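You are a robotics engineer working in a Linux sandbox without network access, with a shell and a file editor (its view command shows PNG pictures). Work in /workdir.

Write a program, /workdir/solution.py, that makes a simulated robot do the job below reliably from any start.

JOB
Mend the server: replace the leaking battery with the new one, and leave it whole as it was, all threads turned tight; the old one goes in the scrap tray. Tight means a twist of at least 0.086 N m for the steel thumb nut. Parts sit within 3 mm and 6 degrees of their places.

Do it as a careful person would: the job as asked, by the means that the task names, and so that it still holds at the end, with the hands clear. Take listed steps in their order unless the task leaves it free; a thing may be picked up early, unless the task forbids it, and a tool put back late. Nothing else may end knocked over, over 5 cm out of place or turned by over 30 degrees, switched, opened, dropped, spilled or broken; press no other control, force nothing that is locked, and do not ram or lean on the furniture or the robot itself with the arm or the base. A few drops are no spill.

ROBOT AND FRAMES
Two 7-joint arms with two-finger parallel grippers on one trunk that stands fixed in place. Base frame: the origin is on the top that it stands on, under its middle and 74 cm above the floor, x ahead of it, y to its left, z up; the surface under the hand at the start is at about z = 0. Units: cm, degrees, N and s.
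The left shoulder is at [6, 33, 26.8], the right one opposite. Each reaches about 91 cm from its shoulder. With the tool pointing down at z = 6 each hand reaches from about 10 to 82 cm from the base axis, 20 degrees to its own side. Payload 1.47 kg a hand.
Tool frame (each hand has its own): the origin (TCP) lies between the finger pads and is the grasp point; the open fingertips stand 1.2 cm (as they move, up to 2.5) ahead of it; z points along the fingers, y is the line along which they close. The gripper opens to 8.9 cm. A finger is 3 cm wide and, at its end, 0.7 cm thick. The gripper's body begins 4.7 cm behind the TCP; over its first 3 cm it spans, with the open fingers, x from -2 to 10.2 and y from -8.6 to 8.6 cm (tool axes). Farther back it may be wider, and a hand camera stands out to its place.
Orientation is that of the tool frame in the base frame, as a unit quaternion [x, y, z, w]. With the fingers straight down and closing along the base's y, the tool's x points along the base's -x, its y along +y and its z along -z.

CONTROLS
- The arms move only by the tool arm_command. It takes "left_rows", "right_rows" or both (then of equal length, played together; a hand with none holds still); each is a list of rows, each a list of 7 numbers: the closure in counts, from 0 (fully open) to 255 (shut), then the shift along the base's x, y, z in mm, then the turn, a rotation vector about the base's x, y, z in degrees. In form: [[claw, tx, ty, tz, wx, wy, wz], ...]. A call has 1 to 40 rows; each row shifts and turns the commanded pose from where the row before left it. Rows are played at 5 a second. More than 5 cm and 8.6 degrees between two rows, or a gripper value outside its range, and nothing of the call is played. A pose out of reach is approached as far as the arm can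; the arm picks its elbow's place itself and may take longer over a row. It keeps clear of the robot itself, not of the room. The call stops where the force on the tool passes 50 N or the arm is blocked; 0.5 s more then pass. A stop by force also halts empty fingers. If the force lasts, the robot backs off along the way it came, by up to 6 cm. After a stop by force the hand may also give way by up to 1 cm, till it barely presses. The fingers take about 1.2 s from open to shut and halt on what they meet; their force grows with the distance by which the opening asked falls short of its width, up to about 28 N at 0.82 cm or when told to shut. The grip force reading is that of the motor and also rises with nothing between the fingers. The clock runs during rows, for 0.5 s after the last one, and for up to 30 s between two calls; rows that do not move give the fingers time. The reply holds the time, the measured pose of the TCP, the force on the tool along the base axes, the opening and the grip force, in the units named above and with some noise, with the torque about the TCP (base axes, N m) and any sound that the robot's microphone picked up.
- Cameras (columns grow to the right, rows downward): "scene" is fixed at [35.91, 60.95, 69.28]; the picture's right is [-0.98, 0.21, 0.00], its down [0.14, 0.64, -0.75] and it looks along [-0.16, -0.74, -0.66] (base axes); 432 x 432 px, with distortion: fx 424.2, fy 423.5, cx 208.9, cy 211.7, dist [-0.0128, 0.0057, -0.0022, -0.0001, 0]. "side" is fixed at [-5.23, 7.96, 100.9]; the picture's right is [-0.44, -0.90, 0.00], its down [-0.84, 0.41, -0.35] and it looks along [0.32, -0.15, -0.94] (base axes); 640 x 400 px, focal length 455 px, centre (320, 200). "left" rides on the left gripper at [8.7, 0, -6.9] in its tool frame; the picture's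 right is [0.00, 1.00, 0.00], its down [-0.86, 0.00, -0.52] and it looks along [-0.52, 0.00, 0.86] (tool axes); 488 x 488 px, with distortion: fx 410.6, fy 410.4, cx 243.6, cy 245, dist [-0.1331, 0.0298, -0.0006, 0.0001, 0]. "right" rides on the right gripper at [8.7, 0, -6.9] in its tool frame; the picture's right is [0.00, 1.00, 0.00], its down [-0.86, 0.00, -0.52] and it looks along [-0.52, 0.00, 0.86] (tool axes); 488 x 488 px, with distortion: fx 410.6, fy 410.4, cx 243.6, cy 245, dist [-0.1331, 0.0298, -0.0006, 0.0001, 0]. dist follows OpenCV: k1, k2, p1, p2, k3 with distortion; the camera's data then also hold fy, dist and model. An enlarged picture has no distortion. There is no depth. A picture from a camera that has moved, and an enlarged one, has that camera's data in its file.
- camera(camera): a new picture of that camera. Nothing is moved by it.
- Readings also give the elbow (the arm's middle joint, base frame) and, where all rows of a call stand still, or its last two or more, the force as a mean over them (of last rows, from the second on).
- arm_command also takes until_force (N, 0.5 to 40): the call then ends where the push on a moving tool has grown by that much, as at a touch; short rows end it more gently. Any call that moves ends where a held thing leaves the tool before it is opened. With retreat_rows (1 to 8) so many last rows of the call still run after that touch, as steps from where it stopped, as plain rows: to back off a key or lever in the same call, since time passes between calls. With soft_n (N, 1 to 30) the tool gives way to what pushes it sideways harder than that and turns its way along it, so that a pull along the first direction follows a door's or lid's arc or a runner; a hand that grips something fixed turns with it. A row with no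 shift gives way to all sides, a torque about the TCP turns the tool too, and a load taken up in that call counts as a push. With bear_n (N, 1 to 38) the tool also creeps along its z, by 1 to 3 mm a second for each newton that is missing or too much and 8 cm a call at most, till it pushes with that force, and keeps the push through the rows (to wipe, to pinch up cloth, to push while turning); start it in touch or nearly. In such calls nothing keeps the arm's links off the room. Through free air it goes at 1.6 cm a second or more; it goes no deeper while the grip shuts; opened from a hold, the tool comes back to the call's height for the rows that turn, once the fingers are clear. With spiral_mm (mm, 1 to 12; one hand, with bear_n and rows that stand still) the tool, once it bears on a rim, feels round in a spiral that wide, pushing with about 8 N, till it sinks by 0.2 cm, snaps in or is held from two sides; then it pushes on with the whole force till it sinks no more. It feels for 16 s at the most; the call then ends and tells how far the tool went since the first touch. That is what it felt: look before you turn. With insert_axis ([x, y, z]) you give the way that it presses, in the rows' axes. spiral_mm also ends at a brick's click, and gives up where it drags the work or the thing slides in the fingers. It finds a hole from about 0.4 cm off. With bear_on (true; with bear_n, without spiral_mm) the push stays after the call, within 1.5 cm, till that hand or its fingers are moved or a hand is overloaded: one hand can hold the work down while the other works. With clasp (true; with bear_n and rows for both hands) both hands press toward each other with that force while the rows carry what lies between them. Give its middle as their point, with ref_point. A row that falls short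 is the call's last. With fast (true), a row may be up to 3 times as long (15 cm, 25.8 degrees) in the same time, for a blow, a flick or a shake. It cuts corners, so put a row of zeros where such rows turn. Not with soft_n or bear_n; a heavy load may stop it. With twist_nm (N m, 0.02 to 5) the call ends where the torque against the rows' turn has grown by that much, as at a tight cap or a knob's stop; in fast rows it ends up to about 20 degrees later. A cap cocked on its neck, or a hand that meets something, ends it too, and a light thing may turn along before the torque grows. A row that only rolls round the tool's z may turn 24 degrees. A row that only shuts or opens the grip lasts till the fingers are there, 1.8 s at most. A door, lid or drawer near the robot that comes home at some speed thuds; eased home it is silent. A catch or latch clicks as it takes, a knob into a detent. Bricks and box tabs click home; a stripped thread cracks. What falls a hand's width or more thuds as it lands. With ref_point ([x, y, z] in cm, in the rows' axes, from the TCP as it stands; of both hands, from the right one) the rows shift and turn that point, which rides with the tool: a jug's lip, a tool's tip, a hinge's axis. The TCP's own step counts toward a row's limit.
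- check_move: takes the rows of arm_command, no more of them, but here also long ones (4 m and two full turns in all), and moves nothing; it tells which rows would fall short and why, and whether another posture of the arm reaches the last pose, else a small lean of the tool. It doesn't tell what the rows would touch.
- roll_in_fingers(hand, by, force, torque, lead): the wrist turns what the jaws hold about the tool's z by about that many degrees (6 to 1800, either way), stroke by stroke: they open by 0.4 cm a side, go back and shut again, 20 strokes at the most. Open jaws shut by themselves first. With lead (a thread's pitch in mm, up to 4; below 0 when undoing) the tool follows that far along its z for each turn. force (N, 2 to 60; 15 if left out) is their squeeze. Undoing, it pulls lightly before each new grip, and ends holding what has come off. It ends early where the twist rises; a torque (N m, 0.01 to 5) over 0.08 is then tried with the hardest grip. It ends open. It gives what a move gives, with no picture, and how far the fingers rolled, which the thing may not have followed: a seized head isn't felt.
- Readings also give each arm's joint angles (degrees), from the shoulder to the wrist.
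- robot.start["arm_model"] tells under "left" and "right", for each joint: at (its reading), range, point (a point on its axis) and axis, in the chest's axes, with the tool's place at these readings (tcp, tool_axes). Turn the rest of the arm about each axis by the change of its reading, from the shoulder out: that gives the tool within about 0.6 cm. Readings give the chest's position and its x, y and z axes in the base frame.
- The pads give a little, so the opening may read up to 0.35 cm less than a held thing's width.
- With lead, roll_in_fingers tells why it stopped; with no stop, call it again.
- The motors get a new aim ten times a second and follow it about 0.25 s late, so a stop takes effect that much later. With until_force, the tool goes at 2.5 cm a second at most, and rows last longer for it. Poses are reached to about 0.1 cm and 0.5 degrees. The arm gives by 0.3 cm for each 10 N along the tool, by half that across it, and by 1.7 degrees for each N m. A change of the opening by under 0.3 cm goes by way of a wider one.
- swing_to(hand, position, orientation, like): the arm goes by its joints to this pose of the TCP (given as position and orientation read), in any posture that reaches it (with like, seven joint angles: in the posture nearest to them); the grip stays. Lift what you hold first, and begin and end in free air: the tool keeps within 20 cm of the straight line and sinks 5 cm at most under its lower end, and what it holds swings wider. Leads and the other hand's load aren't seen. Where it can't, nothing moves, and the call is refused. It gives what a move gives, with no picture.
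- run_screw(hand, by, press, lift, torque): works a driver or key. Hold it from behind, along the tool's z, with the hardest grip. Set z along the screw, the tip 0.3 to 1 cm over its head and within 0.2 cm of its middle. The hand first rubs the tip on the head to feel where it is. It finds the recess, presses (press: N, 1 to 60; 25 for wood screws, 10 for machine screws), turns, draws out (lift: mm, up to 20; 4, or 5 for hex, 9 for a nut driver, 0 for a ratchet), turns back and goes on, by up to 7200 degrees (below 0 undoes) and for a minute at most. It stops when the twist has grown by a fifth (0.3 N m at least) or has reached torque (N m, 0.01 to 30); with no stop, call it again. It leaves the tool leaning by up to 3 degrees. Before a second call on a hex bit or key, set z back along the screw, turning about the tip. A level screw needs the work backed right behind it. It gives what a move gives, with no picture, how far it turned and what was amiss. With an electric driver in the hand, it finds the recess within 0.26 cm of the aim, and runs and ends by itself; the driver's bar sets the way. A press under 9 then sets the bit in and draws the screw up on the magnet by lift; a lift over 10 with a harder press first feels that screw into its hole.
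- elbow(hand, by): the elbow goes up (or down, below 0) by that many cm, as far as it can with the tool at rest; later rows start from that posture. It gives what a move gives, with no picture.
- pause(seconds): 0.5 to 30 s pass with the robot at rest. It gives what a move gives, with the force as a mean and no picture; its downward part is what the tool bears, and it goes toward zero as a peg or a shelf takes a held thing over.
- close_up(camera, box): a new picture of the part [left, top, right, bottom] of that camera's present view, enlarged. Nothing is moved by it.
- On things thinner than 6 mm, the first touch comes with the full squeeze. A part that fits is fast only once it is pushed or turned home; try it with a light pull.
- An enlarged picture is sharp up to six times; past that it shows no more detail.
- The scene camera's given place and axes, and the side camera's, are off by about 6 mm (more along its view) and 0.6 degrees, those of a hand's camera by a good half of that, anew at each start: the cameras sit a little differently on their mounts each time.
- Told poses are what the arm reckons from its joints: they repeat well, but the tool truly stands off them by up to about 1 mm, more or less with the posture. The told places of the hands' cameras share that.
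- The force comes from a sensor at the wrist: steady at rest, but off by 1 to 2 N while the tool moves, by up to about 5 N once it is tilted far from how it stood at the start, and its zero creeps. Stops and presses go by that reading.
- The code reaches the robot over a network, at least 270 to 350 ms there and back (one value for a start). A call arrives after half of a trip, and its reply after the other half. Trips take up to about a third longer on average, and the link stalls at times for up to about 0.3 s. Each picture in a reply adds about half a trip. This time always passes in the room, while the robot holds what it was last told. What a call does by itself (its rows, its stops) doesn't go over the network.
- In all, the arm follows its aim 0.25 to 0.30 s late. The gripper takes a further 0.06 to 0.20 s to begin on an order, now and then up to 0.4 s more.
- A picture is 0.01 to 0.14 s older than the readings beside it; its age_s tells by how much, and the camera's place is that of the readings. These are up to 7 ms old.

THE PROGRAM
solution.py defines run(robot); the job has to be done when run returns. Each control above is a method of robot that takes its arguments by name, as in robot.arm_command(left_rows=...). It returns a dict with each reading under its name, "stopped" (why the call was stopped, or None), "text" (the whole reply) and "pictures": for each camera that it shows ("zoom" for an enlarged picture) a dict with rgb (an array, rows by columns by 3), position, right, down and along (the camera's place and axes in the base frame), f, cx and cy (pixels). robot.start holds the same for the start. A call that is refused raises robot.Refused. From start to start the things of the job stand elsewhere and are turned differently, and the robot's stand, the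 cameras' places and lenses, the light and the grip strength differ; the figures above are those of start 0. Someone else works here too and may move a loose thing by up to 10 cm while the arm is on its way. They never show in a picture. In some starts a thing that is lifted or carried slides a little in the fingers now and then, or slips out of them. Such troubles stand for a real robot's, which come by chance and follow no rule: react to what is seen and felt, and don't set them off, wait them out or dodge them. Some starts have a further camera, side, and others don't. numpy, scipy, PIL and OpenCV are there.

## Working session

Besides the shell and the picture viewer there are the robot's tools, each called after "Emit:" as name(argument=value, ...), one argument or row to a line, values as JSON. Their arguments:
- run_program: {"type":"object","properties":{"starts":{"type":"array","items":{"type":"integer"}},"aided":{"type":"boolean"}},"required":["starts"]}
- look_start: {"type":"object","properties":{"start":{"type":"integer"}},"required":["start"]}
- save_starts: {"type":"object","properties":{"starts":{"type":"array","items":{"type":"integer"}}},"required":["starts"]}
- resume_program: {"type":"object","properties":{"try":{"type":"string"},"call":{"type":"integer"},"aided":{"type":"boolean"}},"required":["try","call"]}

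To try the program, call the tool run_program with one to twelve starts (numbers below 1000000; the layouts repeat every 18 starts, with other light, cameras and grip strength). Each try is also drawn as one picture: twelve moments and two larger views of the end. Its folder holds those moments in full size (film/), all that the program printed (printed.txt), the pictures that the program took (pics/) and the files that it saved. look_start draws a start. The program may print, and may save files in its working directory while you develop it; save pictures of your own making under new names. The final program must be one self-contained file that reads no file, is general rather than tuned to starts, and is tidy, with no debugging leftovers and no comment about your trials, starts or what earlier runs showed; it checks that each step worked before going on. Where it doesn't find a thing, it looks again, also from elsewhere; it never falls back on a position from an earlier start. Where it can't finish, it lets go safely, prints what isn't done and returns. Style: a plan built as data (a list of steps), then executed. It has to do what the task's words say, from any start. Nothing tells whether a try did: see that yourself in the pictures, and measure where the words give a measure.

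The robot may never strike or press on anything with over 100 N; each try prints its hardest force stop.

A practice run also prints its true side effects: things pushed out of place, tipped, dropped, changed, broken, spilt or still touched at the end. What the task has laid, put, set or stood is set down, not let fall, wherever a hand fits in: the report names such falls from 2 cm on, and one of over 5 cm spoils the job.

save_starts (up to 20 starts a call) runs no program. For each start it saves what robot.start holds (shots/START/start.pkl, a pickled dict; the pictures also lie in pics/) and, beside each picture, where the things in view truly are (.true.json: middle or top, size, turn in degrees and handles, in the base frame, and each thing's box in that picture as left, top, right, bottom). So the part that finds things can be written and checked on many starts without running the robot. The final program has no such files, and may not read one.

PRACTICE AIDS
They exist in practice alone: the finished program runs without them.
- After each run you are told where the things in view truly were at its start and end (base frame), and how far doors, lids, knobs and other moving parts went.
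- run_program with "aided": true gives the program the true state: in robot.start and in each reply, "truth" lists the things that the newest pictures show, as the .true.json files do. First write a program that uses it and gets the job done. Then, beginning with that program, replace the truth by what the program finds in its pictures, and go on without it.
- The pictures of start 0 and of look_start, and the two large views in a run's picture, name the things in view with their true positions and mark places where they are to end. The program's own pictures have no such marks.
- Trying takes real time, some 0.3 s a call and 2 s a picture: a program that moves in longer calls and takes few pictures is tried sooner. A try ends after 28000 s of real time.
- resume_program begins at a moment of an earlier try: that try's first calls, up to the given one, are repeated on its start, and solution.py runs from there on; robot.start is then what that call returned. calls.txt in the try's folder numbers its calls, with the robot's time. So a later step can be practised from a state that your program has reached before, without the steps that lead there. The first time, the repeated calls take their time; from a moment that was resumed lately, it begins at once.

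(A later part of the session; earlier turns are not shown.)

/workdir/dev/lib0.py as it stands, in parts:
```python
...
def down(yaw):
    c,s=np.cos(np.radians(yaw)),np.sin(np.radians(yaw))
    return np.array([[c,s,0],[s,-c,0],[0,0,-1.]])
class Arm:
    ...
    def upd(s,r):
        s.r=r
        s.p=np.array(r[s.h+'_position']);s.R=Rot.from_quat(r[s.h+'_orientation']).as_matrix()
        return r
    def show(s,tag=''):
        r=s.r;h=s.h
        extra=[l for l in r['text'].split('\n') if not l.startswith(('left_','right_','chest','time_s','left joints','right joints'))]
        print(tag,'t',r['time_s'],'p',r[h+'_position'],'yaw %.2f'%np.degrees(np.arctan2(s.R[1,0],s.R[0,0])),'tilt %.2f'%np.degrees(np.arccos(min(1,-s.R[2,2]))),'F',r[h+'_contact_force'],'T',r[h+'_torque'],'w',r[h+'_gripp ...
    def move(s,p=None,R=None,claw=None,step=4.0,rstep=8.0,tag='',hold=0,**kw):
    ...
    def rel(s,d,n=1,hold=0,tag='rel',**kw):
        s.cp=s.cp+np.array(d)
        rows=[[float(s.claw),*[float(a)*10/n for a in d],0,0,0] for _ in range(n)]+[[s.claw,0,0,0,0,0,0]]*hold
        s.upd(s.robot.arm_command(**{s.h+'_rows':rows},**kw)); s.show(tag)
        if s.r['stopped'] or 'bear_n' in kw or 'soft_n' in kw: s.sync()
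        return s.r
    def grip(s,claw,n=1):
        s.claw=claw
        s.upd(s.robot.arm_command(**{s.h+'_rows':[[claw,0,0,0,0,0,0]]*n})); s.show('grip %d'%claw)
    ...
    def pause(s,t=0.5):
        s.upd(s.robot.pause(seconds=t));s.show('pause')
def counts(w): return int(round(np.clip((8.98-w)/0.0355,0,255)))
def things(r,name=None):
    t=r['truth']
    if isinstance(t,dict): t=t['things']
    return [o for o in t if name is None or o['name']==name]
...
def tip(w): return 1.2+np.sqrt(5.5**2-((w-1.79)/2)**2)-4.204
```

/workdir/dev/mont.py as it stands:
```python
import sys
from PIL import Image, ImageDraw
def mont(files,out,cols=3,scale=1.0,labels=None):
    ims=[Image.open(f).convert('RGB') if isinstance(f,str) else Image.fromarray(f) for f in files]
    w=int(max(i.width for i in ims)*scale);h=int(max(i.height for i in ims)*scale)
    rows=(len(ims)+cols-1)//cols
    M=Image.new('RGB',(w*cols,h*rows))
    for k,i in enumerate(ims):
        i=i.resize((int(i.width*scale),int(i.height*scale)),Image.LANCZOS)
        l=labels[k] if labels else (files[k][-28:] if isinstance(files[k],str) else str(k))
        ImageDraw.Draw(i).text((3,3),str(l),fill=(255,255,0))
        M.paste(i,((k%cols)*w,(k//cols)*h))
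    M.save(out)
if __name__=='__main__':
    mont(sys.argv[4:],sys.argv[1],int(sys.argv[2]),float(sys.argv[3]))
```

```bash
cd /workdir; cat >> dev/lib0.py <<'E'
_log=open('log.txt','w')
def print(*a): _log.write(' '.join(str(x) for x in a)+'\n');_log.flush()
def short(r,names=None):
    print('   truth',[(o['name'],o['centre'],o['size'],o['yaw'],o['tilt'],o['foot_top_z']) for o in things(r) if 'centre' in o and (o['name'] in names if names else o['name'] not in ('server leaflet','scrap tray','coffee mug'))])
E
cat > dev/e4.py <<'E'
def run(robot):
    t0=time.time()
    L=Arm(robot,'left');A=Arm(robot,'right')
    nuts=[np.array(o['centre']) for o in things(robot.start,'steel thumb nut')]
    base=things(robot.start,'server cover')[0]
    c=np.array(base['centre']);yaw=base['yaw']+180
    L.move([20,60,40],down(-120))
    op=counts(3.0)
    def call(rows,tag,**kw):
        A.upd(robot.arm_command(right_rows=rows,**kw));A.show(tag)
        for r in rows:
            A.cp=A.cp+np.array(r[1:4])/10;A.cR=Rot.from_rotvec(r[4:],degrees=True).as_matrix()@A.cR;A.claw=r[0]
    for n,spot in zip(nuts,([35,18],[35,11])):
        head=np.degrees(np.arctan2(n[1]+33,n[0]-6))
        A.move([n[0],n[1],18],down(head),claw=counts(3.2))
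        call([[A.claw,0,0,0,0,0,-24]]*6,'pre')
        A.move([n[0],n[1],10.6],step=1,hold=1)
        for i in range(11):
            call([[255,0,0,0.64,0,0,0]]+[[255,0,0,0,0,0,0]]*3+[[255,0,0,0,0,0,24]]*12,'turn%d'%i)
            if i>=6:
                z=A.cp[2]
                A.rel([0,0,0.6],n=8,until_force=2.5)
                if not A.r['stopped']: break
                A.move([n[0],n[1],z],down(head+144))
            call([[op,0,0,0,0,0,0]]+[[op,0,0,0,0,0,-24]]*12,'back')
        A.rel([0,0,5],n=2)
        call([[255,0,0,0,0,0,-24]]*6,'pre')
        short(robot.camera(camera='right'))
        robot.close_up(camera='right',box=[164,230,324,390])
        A.move([*spot,16],down(head));A.move([*spot,3.5]);A.rel([0,0,-1.5],n=10,until_force=2)
        A.grip(counts(3.2));A.move([*spot,8])
        short(robot.camera(camera='right'))
        A.move([*spot,18])
    A.move([c[0],c[1],20],down(yaw))
    short(robot.camera(camera='right'))
    print('wall',time.time()-t0)
E
cat dev/lib0.py dev/e4.py > solution.py
```

```text
(no output)
```

Emit:
run_program(
  starts=[14],
  aided=true,
)

```text
start 14: the program ran to its end; ended at 185 s after 67 calls; force stops 0; side effects: none; picture: runs/007_start14/film.png
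truly, at the start (base frame, cm): server base middle [24.8, 15.7, 4.4], turned -86.0 degrees; new battery middle [34.3, -1.2, 1.0], turned 92.0 degrees; main board middle [24.8, 15.7, 4.9], turned -86.0 degrees; server cover middle [24.8, 15.7, 5.7], turned -86.0 degrees; steel thumb nut middle [24.5, 21.2, 8.5], turned -86.0 degrees; steel thumb nut middle [25.2, 10.2, 8.5], turned -86.0 degrees; scrap tray top [24.1, -24.8, 0.3], turned -27.0 degrees; server leaflet middle [51.0, 1.6, 13.3], turned -92.0 degrees; coffee mug middle [47.1, 47.0, 4.8], turned 168.0 degrees
truly, at the end (base frame, cm): server base middle [24.9, 15.6, 4.4], turned -87.0 degrees; new battery middle [34.3, -1.2, 1.0], turned 92.0 degrees; main board middle [24.9, 15.6, 4.9], turned -87.0 degrees; server cover middle [24.9, 15.6, 5.7], turned -87.0 degrees; steel thumb nut middle [35.0, 18.0, 0.7], turned -91.0 degrees; steel thumb nut middle [35.0, 11.2, 0.7], turned -96.0 degrees; scrap tray top [24.1, -24.8, 0.3], turned -27.0 degrees; server leaflet middle [51.0, 1.6, 13.3], turned -92.0 degrees; coffee mug middle [47.1, 47.0, 4.8], turned 168.0 degrees; scrap tray middle [24.1, -24.8, 1.5], turned -27.0 degrees
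```

```bash
cd /workdir; d=$(ls -d runs/* | tail -1); ls $d; cut -c1-400 $d/log.txt | grep -v -e '^back' -e '^mv' -e '^pre' -e 'turn[1-5]'; tail -2 $d/calls.txt;  python3 dev/mont.py view/a.png 4 0.7 $(ls $d/pics/*.png | grep -v 000_)
```

```text
calls.txt
film
film.png
log.txt
pics
printed.txt
solution.py
turn0 t 15.7 p [24.5, 21.2, 10.76] yaw -144.47 tilt 0.16 F [-2.4, -2.0, 0.3] T [0.08, 0.02, -0.01] w 2.12 27.4 q [32, 37, 48, 100, -31, 58, -124]  
turn6 t 65.6 p [24.54, 21.2, 11.16] yaw -144.62 tilt 0.11 F [0.2, -1.1, 2.6] T [-0.05, 0.06, 0.01] w 2.08 28.1 q [33, 36, 46, 100, -30, 58, -125]  
rel t 67.1 p [24.54, 21.2, 11.16] yaw -144.83 tilt 0.11 F [0.4, 0.3, 0.3] T [-0.05, 0.06, 0.01] w 2.08 27.5 q [33, 36, 46, 100, -30, 58, -125] stopped in row 4 (right hand): the force on the tool changed by as much as was asked; the commanded  
turn7 t 76.5 p [24.52, 21.2, 11.1] yaw -144.94 tilt 0.11 F [0.2, 0.3, -0.1] T [-0.02, 0.0, 0.0] w 2.08 27.6 q [32, 36, 47, 100, -30, 58, -125]  
rel t 79.0 p [24.52, 21.2, 11.74] yaw -144.83 tilt 0.00 F [0.0, 0.7, -0.3] T [-0.1, 0.0, 0.0] w 2.08 28.0 q [32, 35, 47, 99, -30, 58, -125]  
rel t 80.2 p [24.48, 21.2, 16.73] yaw -144.83 tilt 0.11 F [-0.4, -0.1, -0.9] T [0.01, -0.06, -0.01] w 2.08 27.5 q [31, 32, 50, 96, -26, 64, -127]  
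   truth [('server base', [24.8, 15.7, 4.4], [13.2, 6.4, 8.7], -87.0, 0, [0.0, 8.7]), ('new battery', [34.3, -1.2, 1.0], [7.0, 3.7, 1.9], 92.0, 0, [0.0, 1.9]), ('main board', [24.8, 15.7, 4.9], [12.2, 5.6, 2.2], -87.0, 0, [3.8, 6.0]), ('server cover', [24.8, 15.7, 5.7], [13.2, 6.4, 9.4], -87.0, 0, [1.0, 10.5]), ('steel thumb nut', [24.5, 21.1, 14.7], [2.1, 2.2, 1.3], -91.0, 0, [14.0, 15.3]), ('ste
rel t 88.5 p [35.02, 18.03, 2.78] yaw 71.20 tilt 0.16 F [0.0, 0.0, 0.1] T [0.05, -0.03, 0.01] w 2.08 28.2 q [44, 39, 19, 99, -17, 45, 0] stopped in row 7 (right hand): the force on the tool changed by as much as was asked; the commanded  
grip 163 t 90.0 p [35.01, 18.02, 2.77] yaw 71.20 tilt 0.16 F [-0.2, 0.0, 0.0] T [0.01, -0.03, 0.01] w 3.2 0.0 q [44, 39, 19, 99, -17, 45, 0]  
   truth [('server base', [24.8, 15.7, 4.4], [13.2, 6.4, 8.7], -87.0, 0, [0.0, 8.7]), ('new battery', [34.3, -1.2, 1.0], [7.0, 3.7, 1.9], 92.0, 0, [0.0, 1.9]), ('main board', [24.8, 15.7, 4.9], [12.2, 5.6, 2.2], -87.0, 0, [3.8, 6.0]), ('server cover', [24.8, 15.7, 5.7], [13.2, 6.4, 9.4], -87.0, 0, [1.0, 10.5]), ('steel thumb nut', [35.0, 18.0, 0.7], [2.1, 2.2, 1.3], -91.0, 0, [0.0, 1.3]), ('steel 
turn0 t 104.0 p [25.0, 10.05, 10.72] yaw -149.51 tilt 0.16 F [-2.9, -2.2, 1.5] T [-0.04, 0.09, 0.0] w 2.12 27.8 q [9, 18, 59, 126, -22, 46, -128]  
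turn6 t 154.6 p [25.32, 10.09, 11.04] yaw -149.73 tilt 0.26 F [1.0, -2.9, 0.1] T [-0.04, -0.03, -0.01] w 2.08 28.0 q [15, 16, 52, 125, -18, 46, -132]  
rel t 155.9 p [25.22, 10.09, 11.02] yaw -149.73 tilt 0.16 F [-0.7, -2.2, 0.1] T [-0.05, 0.03, 0.02] w 2.08 27.8 q [15, 16, 52, 125, -17, 46, -132] stopped in row 2 (right hand): the force on the tool changed by as much as was asked; the commanded  
turn7 t 165.8 p [25.32, 10.28, 11.23] yaw -149.84 tilt 0.41 F [3.0, 0.8, 0.1] T [-0.05, -0.05, 0.0] w 2.08 28.4 q [16, 15, 51, 125, -17, 46, -132]  
rel t 168.3 p [25.17, 10.26, 11.75] yaw -150.09 tilt 0.16 F [0.2, 0.2, -0.4] T [-0.04, 0.03, 0.0] w 2.08 28.4 q [16, 15, 52, 125, -16, 47, -132]  
rel t 169.5 p [25.16, 10.26, 16.75] yaw -150.09 tilt 0.11 F [0.1, 0.6, -0.3] T [-0.11, 0.01, 0.0] w 2.08 27.6 q [12, 8, 55, 122, -8, 54, -138]  
   truth [('server base', [24.9, 15.6, 4.4], [13.2, 6.4, 8.7], -87.0, 0, [0.0, 8.7]), ('new battery', [34.3, -1.2, 1.0], [7.0, 3.7, 1.9], 92.0, 0, [0.0, 1.9]), ('main board', [24.9, 15.6, 4.9], [12.2, 5.6, 2.2], -87.0, 0, [3.8, 6.0]), ('server cover', [24.9, 15.6, 5.7], [13.2, 6.4, 9.4], -87.0, 0, [1.0, 10.5]), ('steel thumb nut', [35.0, 18.0, 0.7], [2.1, 2.2, 1.3], -91.0, 0, [0.0, 1.3]), ('steel 
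rel t 177.8 p [34.99, 11.06, 2.8] yaw 65.76 tilt 0.36 F [0.3, 0.2, 0.4] T [0.0, 0.02, 0.01] w 2.08 27.4 q [29, 32, 29, 114, -24, 40, 8] stopped in row 7 (right hand): the force on the tool changed by as much as was asked; the commanded  
grip 163 t 179.3 p [34.98, 11.05, 2.79] yaw 65.76 tilt 0.36 F [0.2, 0.6, 0.0] T [-0.1, 0.03, 0.01] w 3.2 0.0 q [29, 32, 29, 114, -24, 40, 8]  
   truth [('server base', [24.9, 15.6, 4.4], [13.2, 6.4, 8.7], -87.0, 0, [0.0, 8.7]), ('new battery', [34.3, -1.2, 1.0], [7.0, 3.7, 1.9], 92.0, 0, [0.0, 1.9]), ('main board', [24.9, 15.6, 4.9], [12.2, 5.6, 2.2], -87.0, 0, [3.8, 6.0]), ('server cover', [24.9, 15.6, 5.7], [13.2, 6.4, 9.4], -87.0, 0, [1.0, 10.5]), ('steel thumb nut', [35.0, 18.0, 0.7], [2.1, 2.2, 1.3], -91.0, 0, [0.0, 1.3]), ('steel 
   truth [('server base', [24.9, 15.6, 4.4], [13.2, 6.4, 8.7], -87.0, 0, [0.0, 8.7]), ('new battery', [34.3, -1.2, 1.0], [7.0, 3.7, 1.9], 92.0, 0, [0.0, 1.9]), ('main board', [24.9, 15.6, 4.9], [12.2, 5.6, 2.2], -87.0, 0, [3.8, 6.0]), ('server cover', [24.9, 15.6, 5.7], [13.2, 6.4, 9.4], -87.0, 0, [1.0, 10.5]), ('steel thumb nut', [35.0, 18.0, 0.7], [2.1, 2.2, 1.3], -91.0, 0, [0.0, 1.3]), ('steel 
wall 361.623498916626
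66 184.1 s arm_command
67 184.4 s camera
```

View /workdir/view/a.png

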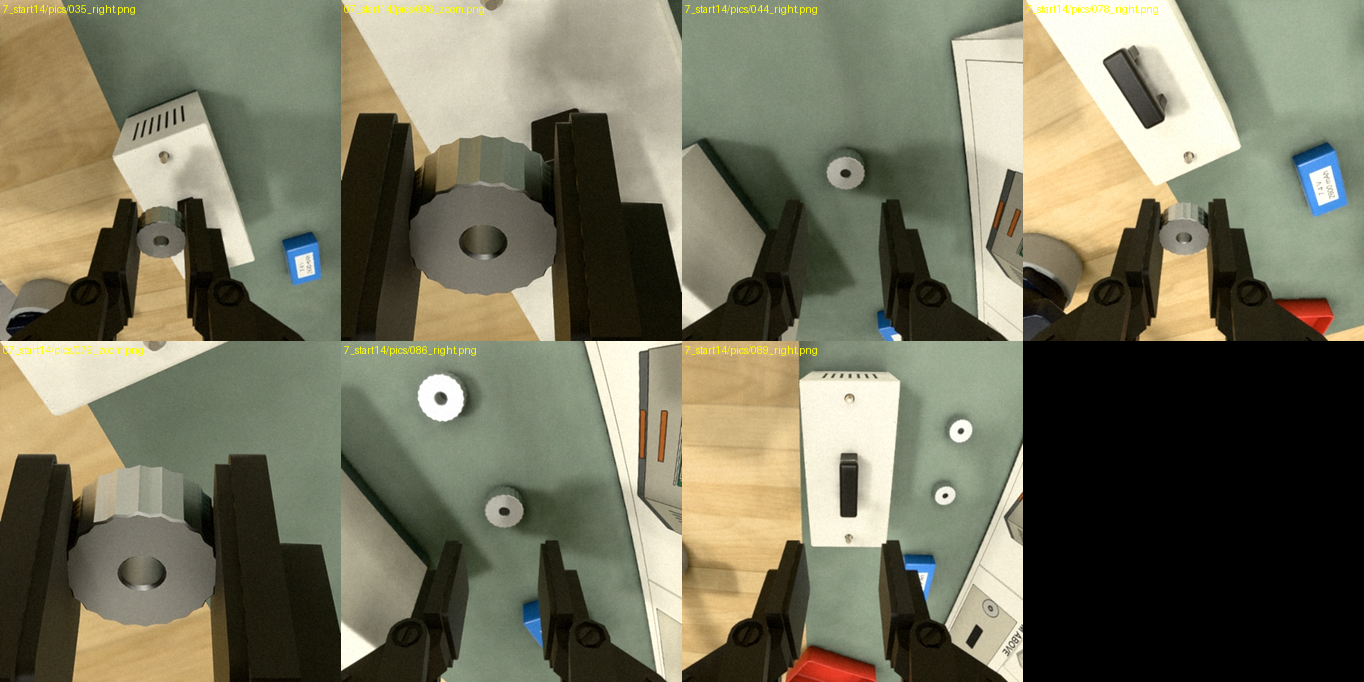

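```bash
cd /workdir; cat >> dev/lib0.py <<'E'
def proj(pic,P):
    d=np.atleast_2d(P)-pic['position']
    x=d@pic['right']/(d@pic['along']);y=d@pic['down']/(d@pic['along'])
    if 'dist' in pic:
        k1,k2,p1,p2,k3=pic['dist'];r=x*x+y*y;g=1+k1*r+k2*r*r
        x,y=x*g+2*p1*x*y+p2*(r+2*x*x),y*g+p1*(r+2*y*y)+2*p2*x*y
    return np.c_[pic['cx']+pic['f']*x,pic['cy']+pic.get('fy',pic['f'])*y]
def zoom(robot,cam,c,rad):
    r=robot.camera(camera=cam);pic=r['pictures'][cam]
    u=proj(pic,c)[0];h=min(rad*pic['f']/np.linalg.norm(c-pic['position']),pic['rgb'].shape[0]/2-1)
    H,W=pic['rgb'].shape[:2]
    u=np.clip(u,h,[W-h,H-h])
    robot.close_up(camera=cam,box=[int(a) for a in (u[0]-h,u[1]-h,u[0]+h,u[1]+h)])
    return r
def views(robot,A,c,yaw,z):
    c=np.array([c[0],c[1],z])
    for dy,back,h in ((0,-3,12),(-90,-3,12),(-90,9,8),(90,9,8),(0,9,8)):
        R=down(yaw+dy)
        A.move(c+R[:,0]*back+[0,0,max(h,13-z)],R,claw=0,hold=2)
        r=zoom(robot,A.h,c,8)
    short(r)
    zoom(robot,'side',c,7)
E
cat > dev/e5.py <<'E'
def run(robot):
    A=Arm(robot,'right',counts(3.2))
    r=robot.camera(camera='right')
    base=things(r,'server cover')[0]
    c=np.array(base['centre']);yaw=base['yaw']+180
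    views(robot,A,c,yaw,7)
    A.move([c[0],c[1],18],down(yaw),claw=counts(3))
    A.move([c[0],c[1],11.3],step=2,hold=1)
    A.grip(255);A.pause();robot.camera(camera='right')
    A.move([c[0],c[1],12.5],step=0.3,hold=3)
    A.move([c[0],c[1],21],step=1,hold=3)
    short(robot.camera(camera='right'))
    A.move([14,8,21]);A.move([14,8,11]);A.rel([0,0,-1.5],n=10,until_force=3)
    A.grip(counts(3));A.move([14,8,20])
    views(robot,A,c,yaw,5)
E
cat dev/lib0.py dev/e5.py > solution.py
```

```text
(no output)
```

Emit:
resume_program(
  try="007_start14",
  call=66,
  aided=true,
)

```text
start 14: the program ran to its end; ended at 251 s after 48 calls; force stops 0; side effects: none; picture: runs/008_start14/film.png
truly, at the start (base frame, cm): server base middle [24.8, 15.7, 4.4], turned -86.0 degrees; new battery middle [34.3, -1.2, 1.0], turned 92.0 degrees; main board middle [24.8, 15.7, 4.9], turned -86.0 degrees; server cover middle [24.8, 15.7, 5.7], turned -86.0 degrees; steel thumb nut middle [24.5, 21.2, 8.5], turned -86.0 degrees; steel thumb nut middle [25.2, 10.2, 8.5], turned -86.0 degrees; scrap tray top [24.1, -24.8, 0.3], turned -27.0 degrees; server leaflet middle [51.0, 1.6, 13.3], turned -92.0 degrees; coffee mug middle [47.1, 47.0, 4.8], turned 168.0 degrees
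truly, at the end (base frame, cm): server base middle [24.9, 15.6, 4.4], turned -87.0 degrees; new battery middle [34.3, -1.2, 1.0], turned 92.0 degrees; battery clamp middle [24.9, 15.6, 2.4], turned -87.0 degrees; main board middle [24.9, 15.6, 4.9], turned -87.0 degrees; drive board middle [24.9, 15.6, 6.8], turned -87.0 degrees; server cover middle [14.1, 8.1, 4.7], turned -87.0 degrees; steel thumb nut middle [35.0, 18.0, 0.7], turned -91.0 degrees; steel thumb nut middle [35.0, 11.2, 0.7], turned -96.0 degrees; leaking battery middle [24.9, 15.6, 2.0], turned -87.0 degrees; scrap tray top [24.1, -24.8, 0.3], turned -27.0 degrees; coffee mug middle [47.1, 47.0, 4.8], turned 168.0 degrees; server leaflet middle [51.0, 1.6, 13.3], turned -92.0 degrees
```

```bash
cd /workdir; d=$(ls -d runs/* | tail -1); echo $d; cut -c1-900 $d/log.txt | tail -19| grep -v "w 8.88"; tail -4 $d/calls.txt;  python3 dev/mont.py view/a.png 3 1 $(ls $d/pics/*zoom.png | tail -6)
```

```text
runs/008_start14
   truth [('server base', [24.9, 15.6, 4.4], [13.2, 6.4, 8.7], -87.0, 0, [0.0, 8.7]), ('new battery', [34.3, -1.2, 1.0], [7.0, 3.7, 1.9], 92.0, 0, [0.0, 1.9]), ('battery clamp', [24.9, 15.6, 2.4], [12.0, 1.8, 2.8], -87.0, 0, [1.0, 3.8]), ('main board', [24.9, 15.6, 4.9], [12.2, 5.6, 2.2], -87.0, 0, [3.8, 6.0]), ('server cover', [24.9, 15.6, 5.7], [13.2, 6.4, 9.4], -87.0, 0, [1.0, 10.5]), ('steel thumb nut', [35.0, 18.0, 0.7], [2.1, 2.2, 1.3], -91.0, 0, [0.0, 1.3]), ('steel thumb nut', [35.0, 11.2, 0.7], [2.1, 2.2, 1.3], -96.0, 0, [0.0, 1.3]), ('leaking battery', [24.9, 15.6, 2.0], [7.0, 3.7, 1.9], -87.0, 0, [1.0, 2.9])]
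mv [24.9 15.6 18. ] t 208.5 p [24.98, 15.74, 18.03] yaw 93.00 tilt 0.36 F [0.4, 0.7, 0.5] T [-0.11, 0.05, 0.01] w 3.08 0.0 q [26, 18, 47, 109, -15, 60, -14]  
mv [24.9 15.6 11.3] t 210.4 p [24.97, 15.74, 11.32] yaw 93.00 tilt 0.36 F [0.4, 0.5, 0.1] T [-0.09, 0.06, 0.01] w 3.08 0.1 q [27, 25, 45, 113, -22, 51, -9]  
grip 255 t 212.0 p [24.96, 15.74, 11.33] yaw 93.08 tilt 0.41 F [0.1, 0.4, 0.5] T [-0.07, 0.07, 0.02] w 1.2 28.1 q [27, 25, 45, 113, -22, 51, -9]  
pause t 213.3 p [24.96, 15.74, 11.33] yaw 93.08 tilt 0.41 F [0.2, 0.8, 0.3] T [-0.11, 0.08, 0.03] w 1.2 28.2 q [27, 25, 45, 113, -22, 51, -9]  
mv [24.9 15.6 12.5] t 216.0 p [25.02, 15.71, 12.51] yaw 93.00 tilt 0.36 F [0.1, 0.3, -0.8] T [-0.05, 0.01, 0.01] w 1.2 27.6 q [26, 24, 46, 112, -21, 53, -10]  
mv [24.9 15.6 21. ] t 219.2 p [24.98, 15.74, 20.97] yaw 93.00 tilt 0.36 F [0.1, 0.4, -0.7] T [-0.06, 0.01, 0.0] w 1.2 28.3 q [24, 16, 50, 106, -13, 64, -15]  
   truth [('server base', [24.9, 15.6, 4.4], [13.2, 6.4, 8.7], -87.0, 0, [0.0, 8.7]), ('new battery', [34.3, -1.2, 1.0], [7.0, 3.7, 1.9], 92.0, 0, [0.0, 1.9]), ('battery clamp', [24.9, 15.6, 2.4], [12.0, 1.8, 2.8], -87.0, 0, [1.0, 3.8]), ('main board', [24.9, 15.6, 4.9], [12.2, 5.6, 2.2], -87.0, 0, [3.8, 6.0]), ('drive board', [24.9, 15.6, 6.8], [12.2, 4.0, 1.6], -87.0, 0, [6.0, 7.6]), ('server cover', [25.0, 15.6, 15.4], [13.2, 6.4, 9.4], -87.0, 0, [10.6, 20.1]), ('steel thumb nut', [35.0, 18.0, 0.7], [2.1, 2.2, 1.3], -91.0, 0, [0.0, 1.3]), ('steel thumb nut', [35.0, 11.2, 0.7], [2.1, 2.2, 1.3], -96.0, 0, [0.0, 1.3]), ('leaking battery', [24.9, 15.6, 2.0], [7.0, 3.7, 1.9], -87.0, 0, [1.0, 2.9])]
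mv [14.  8. 21.] t 221.3 p [14.16, 8.12, 20.93] yaw 93.00 tilt 0.36 F [-0.1, 0.3, -0.6] T [-0.05, -0.01, 0.0] w 1.2 27.8 q [23, -14, 52, 129, 13, 60, -25]  
mv [14.  8. 11.] t 222.8 p [14.13, 8.16, 10.98] yaw 93.08 tilt 0.36 F [0.5, 0.8, -0.8] T [-0.13, 0.08, 0.01] w 1.2 27.9 q [21, 2, 58, 137, -2, 42, -13]  
rel t 224.9 p [14.13, 8.15, 10.3] yaw 93.08 tilt 0.36 F [0.1, -0.5, 3.5] T [-0.27, -0.01, -0.03] w 1.2 27.8 q [21, 3, 57, 138, -4, 41, -11] stopped in row 7 (right hand): the force on the tool changed by as much as was asked; the commanded  
grip 168 t 226.6 p [14.14, 8.16, 10.3] yaw 93.00 tilt 0.36 F [0.3, 0.5, 0.3] T [-0.08, 0.04, 0.0] w 3.05 0.0 q [21, 3, 57, 138, -4, 41, -11]  
mv [14.  8. 20.] t 228.0 p [14.0, 8.0, 19.97] yaw 93.00 tilt 0.34 F [0.6, 0.3, 0.0] T [-0.06, 0.08, 0.0] w 3.05 0.0 q [23, -14, 53, 130, 13, 58, -25]  
mv [25.06 12.6  17.  ] t 230.1 p [25.08, 12.6, 16.96] yaw 93.00 tilt 0.16 F [0.5, 0.2, 0.4] T [-0.04, 0.07, 0.0] w 8.85 0.0 q [19, 13, 51, 117, -12, 56, -17]  
mv [21.9  15.44 17.  ] t 234.6 p [21.94, 15.44, 17.02] yaw 2.98 tilt 0.23 F [0.4, 0.4, 0.3] T [-0.07, 0.04, 0.01] w 8.85 0.2 q [35, 14, 39, 113, -10, 57, 76]  
mv [33.89 16.07 13.  ] t 237.5 p [33.94, 16.11, 12.95] yaw 2.86 tilt 0.11 F [0.3, 0.3, 0.5] T [-0.05, 0.03, 0.0] w 8.85 0.1 q [33, 27, 32, 102, -17, 56, 69]  
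mv [15.91 15.13 13.  ] t 244.2 p [16.02, 15.16, 12.97] yaw -177.02 tilt 0.11 F [0.4, 0.0, 0.3] T [-0.02, 0.05, 0.0] w 8.85 0.1 q [12, 32, 74, 118, -38, 58, -78]  
mv [24.43 24.59 13.  ] t 248.8 p [24.52, 24.69, 12.94] yaw 93.00 tilt 0.16 F [0.3, 0.1, 0.0] T [-0.03, 0.05, 0.01] w 8.85 0.1 q [39, 40, 44, 89, -30, 64, -3]  
   truth [('server base', [24.9, 15.6, 4.4], [13.2, 6.4, 8.7], -87.0, 0, [0.0, 8.7]), ('new battery', [34.3, -1.2, 1.0], [7.0, 3.7, 1.9], 92.0, 0, [0.0, 1.9]), ('battery clamp', [24.9, 15.6, 2.4], [12.0, 1.8, 2.8], -87.0, 0, [1.0, 3.8]), ('main board', [24.9, 15.6, 4.9], [12.2, 5.6, 2.2], -87.0, 0, [3.8, 6.0]), ('drive board', [24.9, 15.6, 6.8], [12.2, 4.0, 1.6], -87.0, 0, [6.0, 7.6]), ('server cover', [14.1, 8.1, 4.7], [13.2, 6.4, 9.4], -87.0, 0, [0.0, 9.5]), ('steel thumb nut', [35.0, 18.0, 0.7], [2.1, 2.2, 1.3], -91.0, 0, [0.0, 1.3]), ('steel thumb nut', [35.0, 11.2, 0.7], [2.1, 2.2, 1.3], -96.0, 0, [0.0, 1.3]), ('leaking battery', [24.9, 15.6, 2.0], [7.0, 3.7, 1.9], -87.0, 0, [1.0, 2.9])]
111 249.1 s camera
112 249.5 s close_up
113 249.9 s camera
114 250.4 s close_up
```

View /workdir/view/a.png

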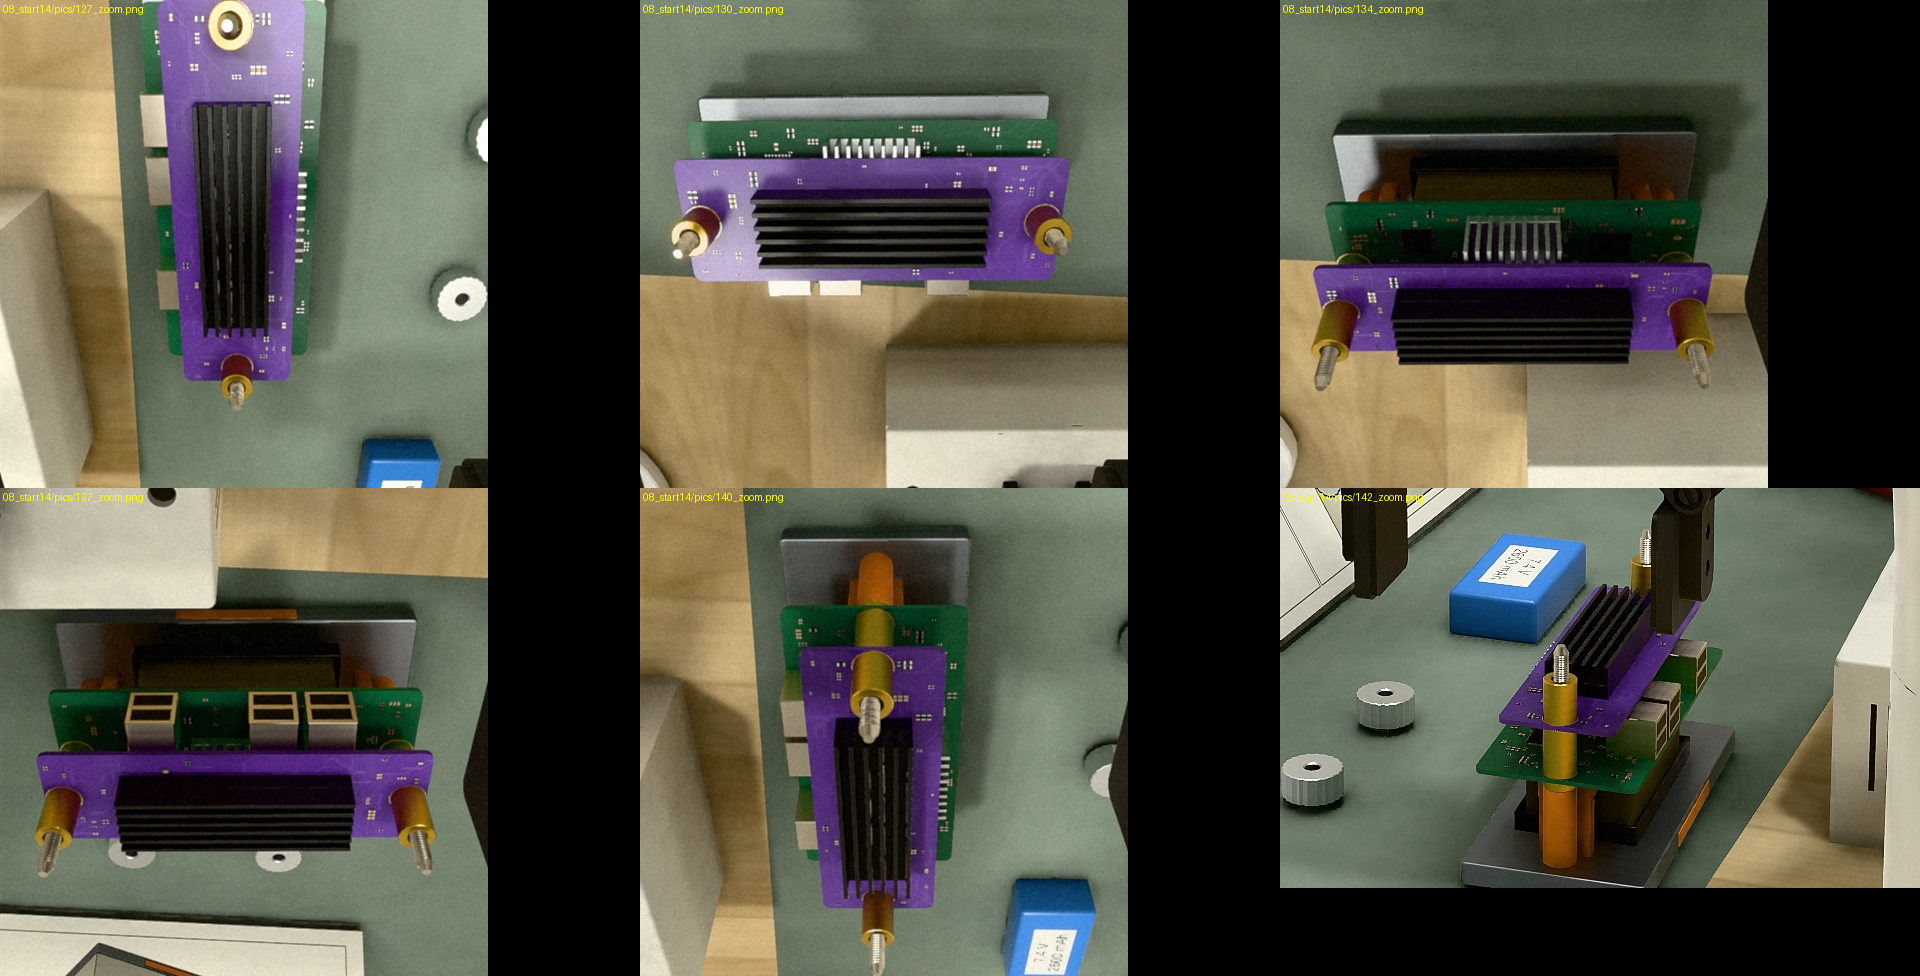

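```bash
cd /workdir; cat >> dev/lib0.py <<'E'
def takeoff(robot,A,c,yaw,w,tipz,foot,spot,syaw=None):
    z=tipz+tip(w)
    A.move([c[0],c[1],16],down(yaw),claw=counts(w+1.4),hold=2)
    A.move([c[0],c[1],z],step=2,hold=1)
    robot.camera(camera=A.h)
    A.grip(255);A.pause();robot.camera(camera=A.h)
    A.move([c[0],c[1],z+1],step=0.3,hold=3)
    A.move([c[0],c[1],z+11.5-foot],step=1,hold=3)
    short(robot.camera(camera=A.h))
    A.move([*spot,z+11.5-foot],down(yaw if syaw is None else syaw));A.move([*spot,z-foot+0.8]);A.rel([0,0,-1.5],n=10,until_force=3)
    A.grip(counts(w+1.4));A.move([*spot,16])
E
cat > dev/e5.py <<'E'
def run(robot):
    A=Arm(robot,'right',0)
    r=robot.camera(camera='right')
    base=things(r,'server base')[0]
    c=np.array(base['centre']);yaw=base['yaw']+180
    takeoff(robot,A,c,yaw,2.2,6.4,6.0,[26,-3])
    views(robot,A,c,yaw,4)
E
cat dev/lib0.py dev/e5.py > solution.py
```

```text
(no output)
```

Emit:
resume_program(
  try="008_start14",
  call=110,
  aided=true,
)

```text
start 14: the program ran to its end; ended at 293 s after 32 calls; force stops 0; side effects: none; picture: runs/009_start14/film.png
truly, at the start (base frame, cm): server base middle [24.8, 15.7, 4.4], turned -86.0 degrees; new battery middle [34.3, -1.2, 1.0], turned 92.0 degrees; main board middle [24.8, 15.7, 4.9], turned -86.0 degrees; server cover middle [24.8, 15.7, 5.7], turned -86.0 degrees; steel thumb nut middle [24.5, 21.2, 8.5], turned -86.0 degrees; steel thumb nut middle [25.2, 10.2, 8.5], turned -86.0 degrees; scrap tray top [24.1, -24.8, 0.3], turned -27.0 degrees; server leaflet middle [51.0, 1.6, 13.3], turned -92.0 degrees; coffee mug middle [47.1, 47.0, 4.8], turned 168.0 degrees
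truly, at the end (base frame, cm): server base middle [24.9, 15.6, 4.4], turned -87.0 degrees; new battery middle [34.3, -1.2, 1.0], turned 92.0 degrees; battery clamp middle [24.9, 15.6, 2.4], turned -87.0 degrees; main board middle [24.9, 15.6, 4.9], turned -87.0 degrees; drive board middle [26.0, -2.9, 0.8], turned -87.0 degrees; server cover middle [14.1, 8.1, 4.7], turned -87.0 degrees; steel thumb nut middle [35.0, 18.0, 0.7], turned -91.0 degrees; steel thumb nut middle [35.0, 11.2, 0.7], turned -96.0 degrees; leaking battery middle [24.9, 15.6, 2.0], turned -87.0 degrees; scrap tray top [24.1, -24.8, 0.3], turned -27.0 degrees; coffee mug middle [47.1, 47.0, 4.8], turned 168.0 degrees; server leaflet middle [51.0, 1.6, 13.3], turned -92.0 degrees
```

```bash
cd /workdir; d=$(ls -d runs/* | tail -1); echo $d; cut -c1-200 $d/log.txt | grep -v "w 8.8"; tail -5 $d/calls.txt;  python3 dev/mont.py view/a.png 3 0.9 $(ls $d/pics/*zoom.png | tail -6 | head -5) $(ls $d/pics/*right.png | tail -6 | head -1)
```

```text
runs/009_start14
mv [24.9 15.6 16. ] t 251.1 p [24.91, 15.55, 16.01] yaw 93.08 tilt 0.36 F [0.5, 0.3, 0.1] T [-0.05, 0.07, 0.0] w 3.65 0.0 q [22, 21, 52, 111, -20, 57, -10]  
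mv [24.9  15.6   8.89] t 252.9 p [24.84, 15.55, 8.95] yaw 93.08 tilt 0.16 F [0.3, 0.0, 0.4] T [-0.02, 0.05, 0.01] w 3.65 0.0 q [24, 29, 48, 114, -28, 49, -5]  
grip 255 t 255.0 p [24.86, 15.56, 8.98] yaw 93.08 tilt 0.26 F [0.5, 0.1, 0.3] T [0.01, 0.05, 0.01] w 2.2 28.4 q [24, 29, 48, 114, -28, 49, -5]  
pause t 256.3 p [24.86, 15.56, 8.98] yaw 93.08 tilt 0.26 F [0.5, 0.3, 0.5] T [-0.02, 0.05, 0.01] w 2.2 27.9 q [24, 29, 48, 114, -28, 49, -5]  
mv [24.9  15.6   9.89] t 259.0 p [24.93, 15.58, 9.9] yaw 93.08 tilt 0.26 F [0.0, -0.2, 0.1] T [0.01, 0.04, 0.01] w 2.2 27.4 q [24, 28, 49, 114, -27, 50, -5]  
mv [24.9  15.6  14.39] t 261.5 p [24.91, 15.56, 14.39] yaw 93.08 tilt 0.26 F [0.2, -0.2, -0.3] T [0.01, 0.03, 0.01] w 2.2 27.9 q [21, 23, 52, 112, -22, 56, -9]  
   truth [('server base', [24.9, 15.6, 4.4], [13.2, 6.4, 8.7], -87.0, 0, [0.0, 8.7]), ('new battery', [34.3, -1.2, 1.0], [7.0, 3.7, 1.9], 92.0, 0, [0.0, 1.9]), ('battery clamp', [24.9, 15.6, 2.4], [12
mv [26.   -3.   14.39] t 263.8 p [25.98, -3.03, 14.47] yaw 93.08 tilt 0.26 F [0.3, 0.0, -0.5] T [-0.02, 0.03, 0.01] w 2.2 27.7 q [8, -21, 47, 146, 20, 50, -53]  
mv [26.   -3.    3.69] t 265.2 p [26.0, -3.03, 3.77] yaw 93.08 tilt 0.16 F [0.2, 0.0, -0.3] T [0.0, 0.03, 0.01] w 2.2 27.9 q [-1, 4, 56, 152, -8, 26, -31]  
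rel t 267.4 p [26.03, -2.97, 3.0] yaw 93.08 tilt 0.00 F [0.4, 0.3, 0.3] T [0.01, 0.07, 0.01] w 2.2 28.6 q [1, 7, 54, 151, -13, 25, -27] stopped in row 7 (right hand): the force on the tool changed by 
grip 152 t 268.9 p [26.03, -2.97, 3.0] yaw 93.08 tilt 0.00 F [0.2, 0.2, 0.1] T [-0.04, 0.02, 0.01] w 3.6 0.0 q [1, 7, 54, 151, -13, 25, -27]  
mv [26. -3. 16.] t 270.5 p [25.92, -3.01, 16.02] yaw 93.08 tilt 0.26 F [0.5, -0.3, 0.6] T [0.03, 0.07, 0.0] w 3.6 0.1 q [6, -24, 48, 145, 22, 54, -54]  
   truth [('server base', [24.9, 15.6, 4.4], [13.2, 6.4, 8.7], -87.0, 0, [0.0, 8.7]), ('new battery', [34.3, -1.2, 1.0], [7.0, 3.7, 1.9], 92.0, 0, [0.0, 1.9]), ('battery clamp', [24.9, 15.6, 2.4], [12
138 291.3 s arm_command
139 291.6 s camera
140 292.0 s close_up
141 292.4 s camera
142 292.9 s close_up
```

View /workdir/view/a.png

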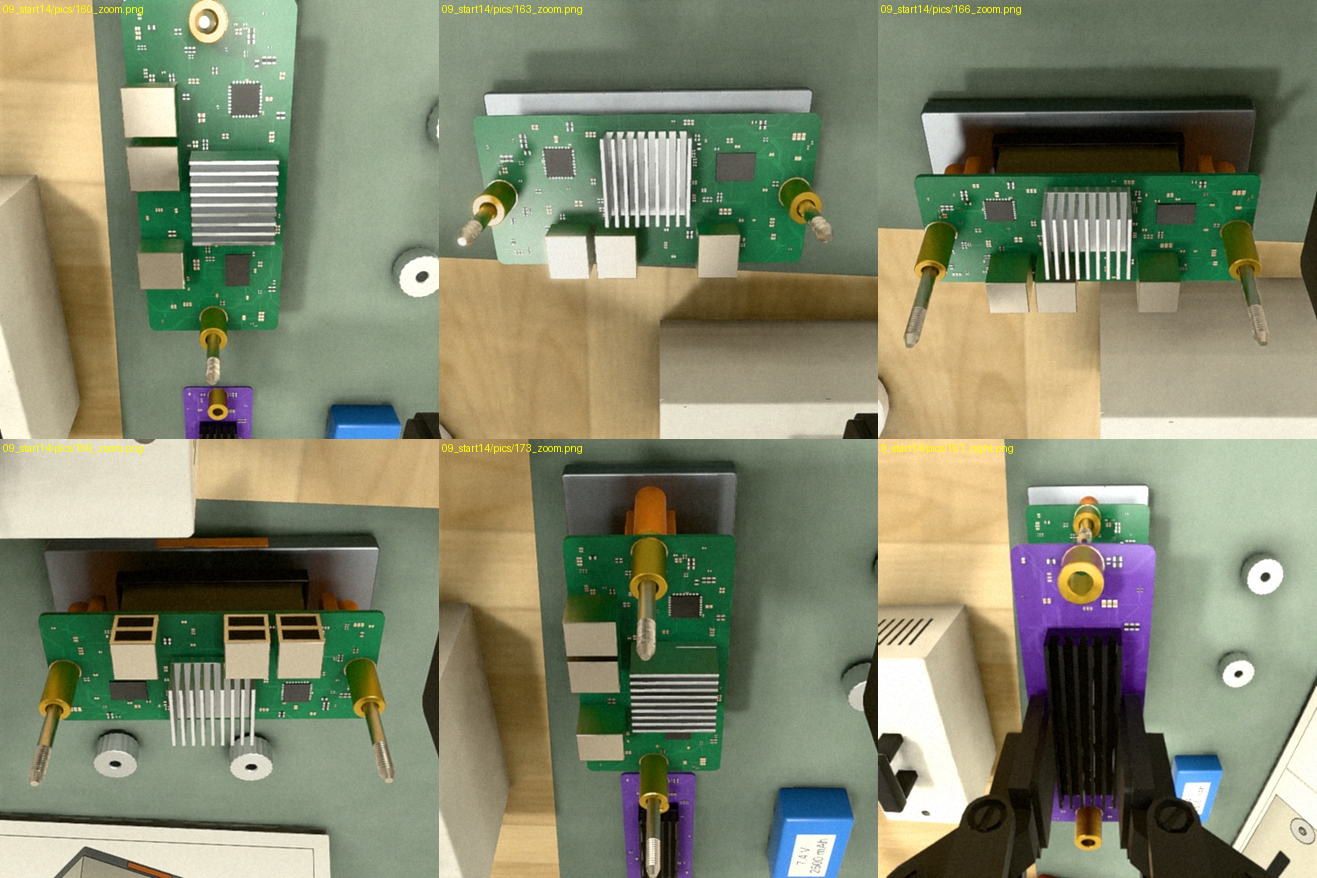

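```bash
cd /workdir; cat > dev/e5.py <<'E'
def run(robot):
    A=Arm(robot,'right',0)
    r=robot.camera(camera='right')
    base=things(r,'server base')[0]
    c=np.array(base['centre']);yaw=base['yaw']+180
    back=down(yaw-90)[:,0]
    takeoff(robot,A,c+back*0.8,yaw-90,3.0,4.6,3.8,[27,-15],-90)
    A.move([25,0,18],down(yaw-90))
    views(robot,A,c,yaw,3)
    takeoff(robot,A,c,yaw,1.8,3.05,1.0,[26,29],yaw-60)
    views(robot,A,c,yaw,2)
    takeoff(robot,A,c,yaw,3.7,1.9,0.7,[24.1,-24.8],-27)
    short(robot.camera(camera='right'))
    A.move([25,0,18],down(yaw-90))
    views(robot,A,c,yaw,1)
    views(robot,A,[26,29],yaw-60,2)
E
cat dev/lib0.py dev/e5.py > solution.py
```

```text
(no output)
```

Emit:
resume_program(
  try="009_start14",
  call=138,
  aided=true,
)

```text
start 14: the program ran to its end; ended at 462 s after 114 calls; force stops 0; side effects: pressed on wally+ with the arm or base; picture: runs/010_start14/film.png
truly, at the start (base frame, cm): server base middle [24.8, 15.7, 4.4], turned -86.0 degrees; new battery middle [34.3, -1.2, 1.0], turned 92.0 degrees; main board middle [24.8, 15.7, 4.9], turned -86.0 degrees; server cover middle [24.8, 15.7, 5.7], turned -86.0 degrees; steel thumb nut middle [24.5, 21.2, 8.5], turned -86.0 degrees; steel thumb nut middle [25.2, 10.2, 8.5], turned -86.0 degrees; scrap tray top [24.1, -24.8, 0.3], turned -27.0 degrees; server leaflet middle [51.0, 1.6, 13.3], turned -92.0 degrees; coffee mug middle [47.1, 47.0, 4.8], turned 168.0 degrees
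truly, at the end (base frame, cm): server base middle [24.9, 15.6, 4.4], turned -87.0 degrees; new battery middle [34.3, -1.2, 1.0], turned 92.0 degrees; battery clamp middle [25.9, 29.1, 1.4], turned -147.0 degrees; main board middle [27.1, -14.2, 1.1], turned -180.0 degrees; drive board middle [26.0, -2.9, 0.8], turned -87.0 degrees; server cover middle [14.1, 8.1, 4.7], turned -87.0 degrees; steel thumb nut middle [35.0, 18.0, 0.7], turned -91.0 degrees; steel thumb nut middle [35.0, 11.2, 0.7], turned -96.0 degrees; leaking battery middle [25.8, -22.4, 2.3], turned 155.0 degrees; coffee mug middle [47.1, 47.0, 4.8], turned 168.0 degrees; server leaflet middle [51.0, 1.6, 13.3], turned -92.0 degrees
```

```bash
cd /workdir; d=$(ls -d runs/* | tail -1); echo $d; cut -c1-200 $d/log.txt | grep -e "^pause" -e '^rel' -e stopped; tail -5 $d/calls.txt; ls $d/pics/*zoom.png | wc -l; python3 dev/mont.py view/a.png 4 0.8 $(ls $d/pics/*zoom.png | tail -24 | sed -n '2p;4p;5p;6p;8p;10p;11p;12p;14p;16p;17p;18p')
```

```text
runs/010_start14
pause t 300.8 p [25.72, 15.65, 7.07] yaw 3.09 tilt 0.16 F [0.4, 1.2, 0.3] T [0.01, 0.07, 0.0] w 3.0 27.9 q [34, 28, 36, 114, -23, 45, 80]  
rel t 313.9 p [27.12, -14.99, 3.28] yaw -89.84 tilt 0.16 F [1.0, 0.3, 0.7] T [-0.04, 0.06, 0.01] w 3.0 28.6 q [9, -13, 37, 168, 19, 24, 118] stopped in row 8 (right hand): the force on the tool change
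pause t 351.8 p [24.9, 15.66, 5.61] yaw 93.08 tilt 0.11 F [0.5, 0.7, 0.6] T [-0.09, 0.07, 0.01] w 1.8 27.8 q [41, 27, 30, 116, -20, 42, -11]  
rel t 364.7 p [26.02, 29.2, 4.61] yaw 33.24 tilt 0.11 F [0.5, 0.6, 0.6] T [-0.05, 0.03, 0.01] w 1.8 27.5 q [59, 49, 18, 77, -17, 56, 48] stopped in row 8 (right hand): the force on the tool changed by
pause t 398.5 p [24.9, 15.64, 4.33] yaw 93.16 tilt 0.00 F [0.9, 0.7, 0.6] T [-0.11, 0.13, 0.01] w 3.67 28.2 q [41, 29, 29, 116, -21, 41, -10]  
mv [ 24.1  -24.8    4.41] t 411.9 p [24.39, -25.18, 15.12] yaw -28.35 tilt 0.11 F [0.7, 0.5, -0.5] T [-0.08, 0.11, 0.01] w 3.67 27.4 q [36, -59, -14, 172, -12, 67, 62] stopped in row 1 (right hand): t
rel t 414.7 p [24.38, -25.18, 13.66] yaw -28.35 tilt 0.23 F [0.8, 0.4, -0.9] T [-0.06, 0.12, 0.02] w 3.67 27.9 q [35, -58, -14, 174, -13, 64, 62]  ['hardest press of base, trunk or arm so far: 240 N',
248 459.9 s arm_command
249 460.2 s camera
250 460.6 s close_up
251 461.1 s camera
252 461.6 s close_up
24
```

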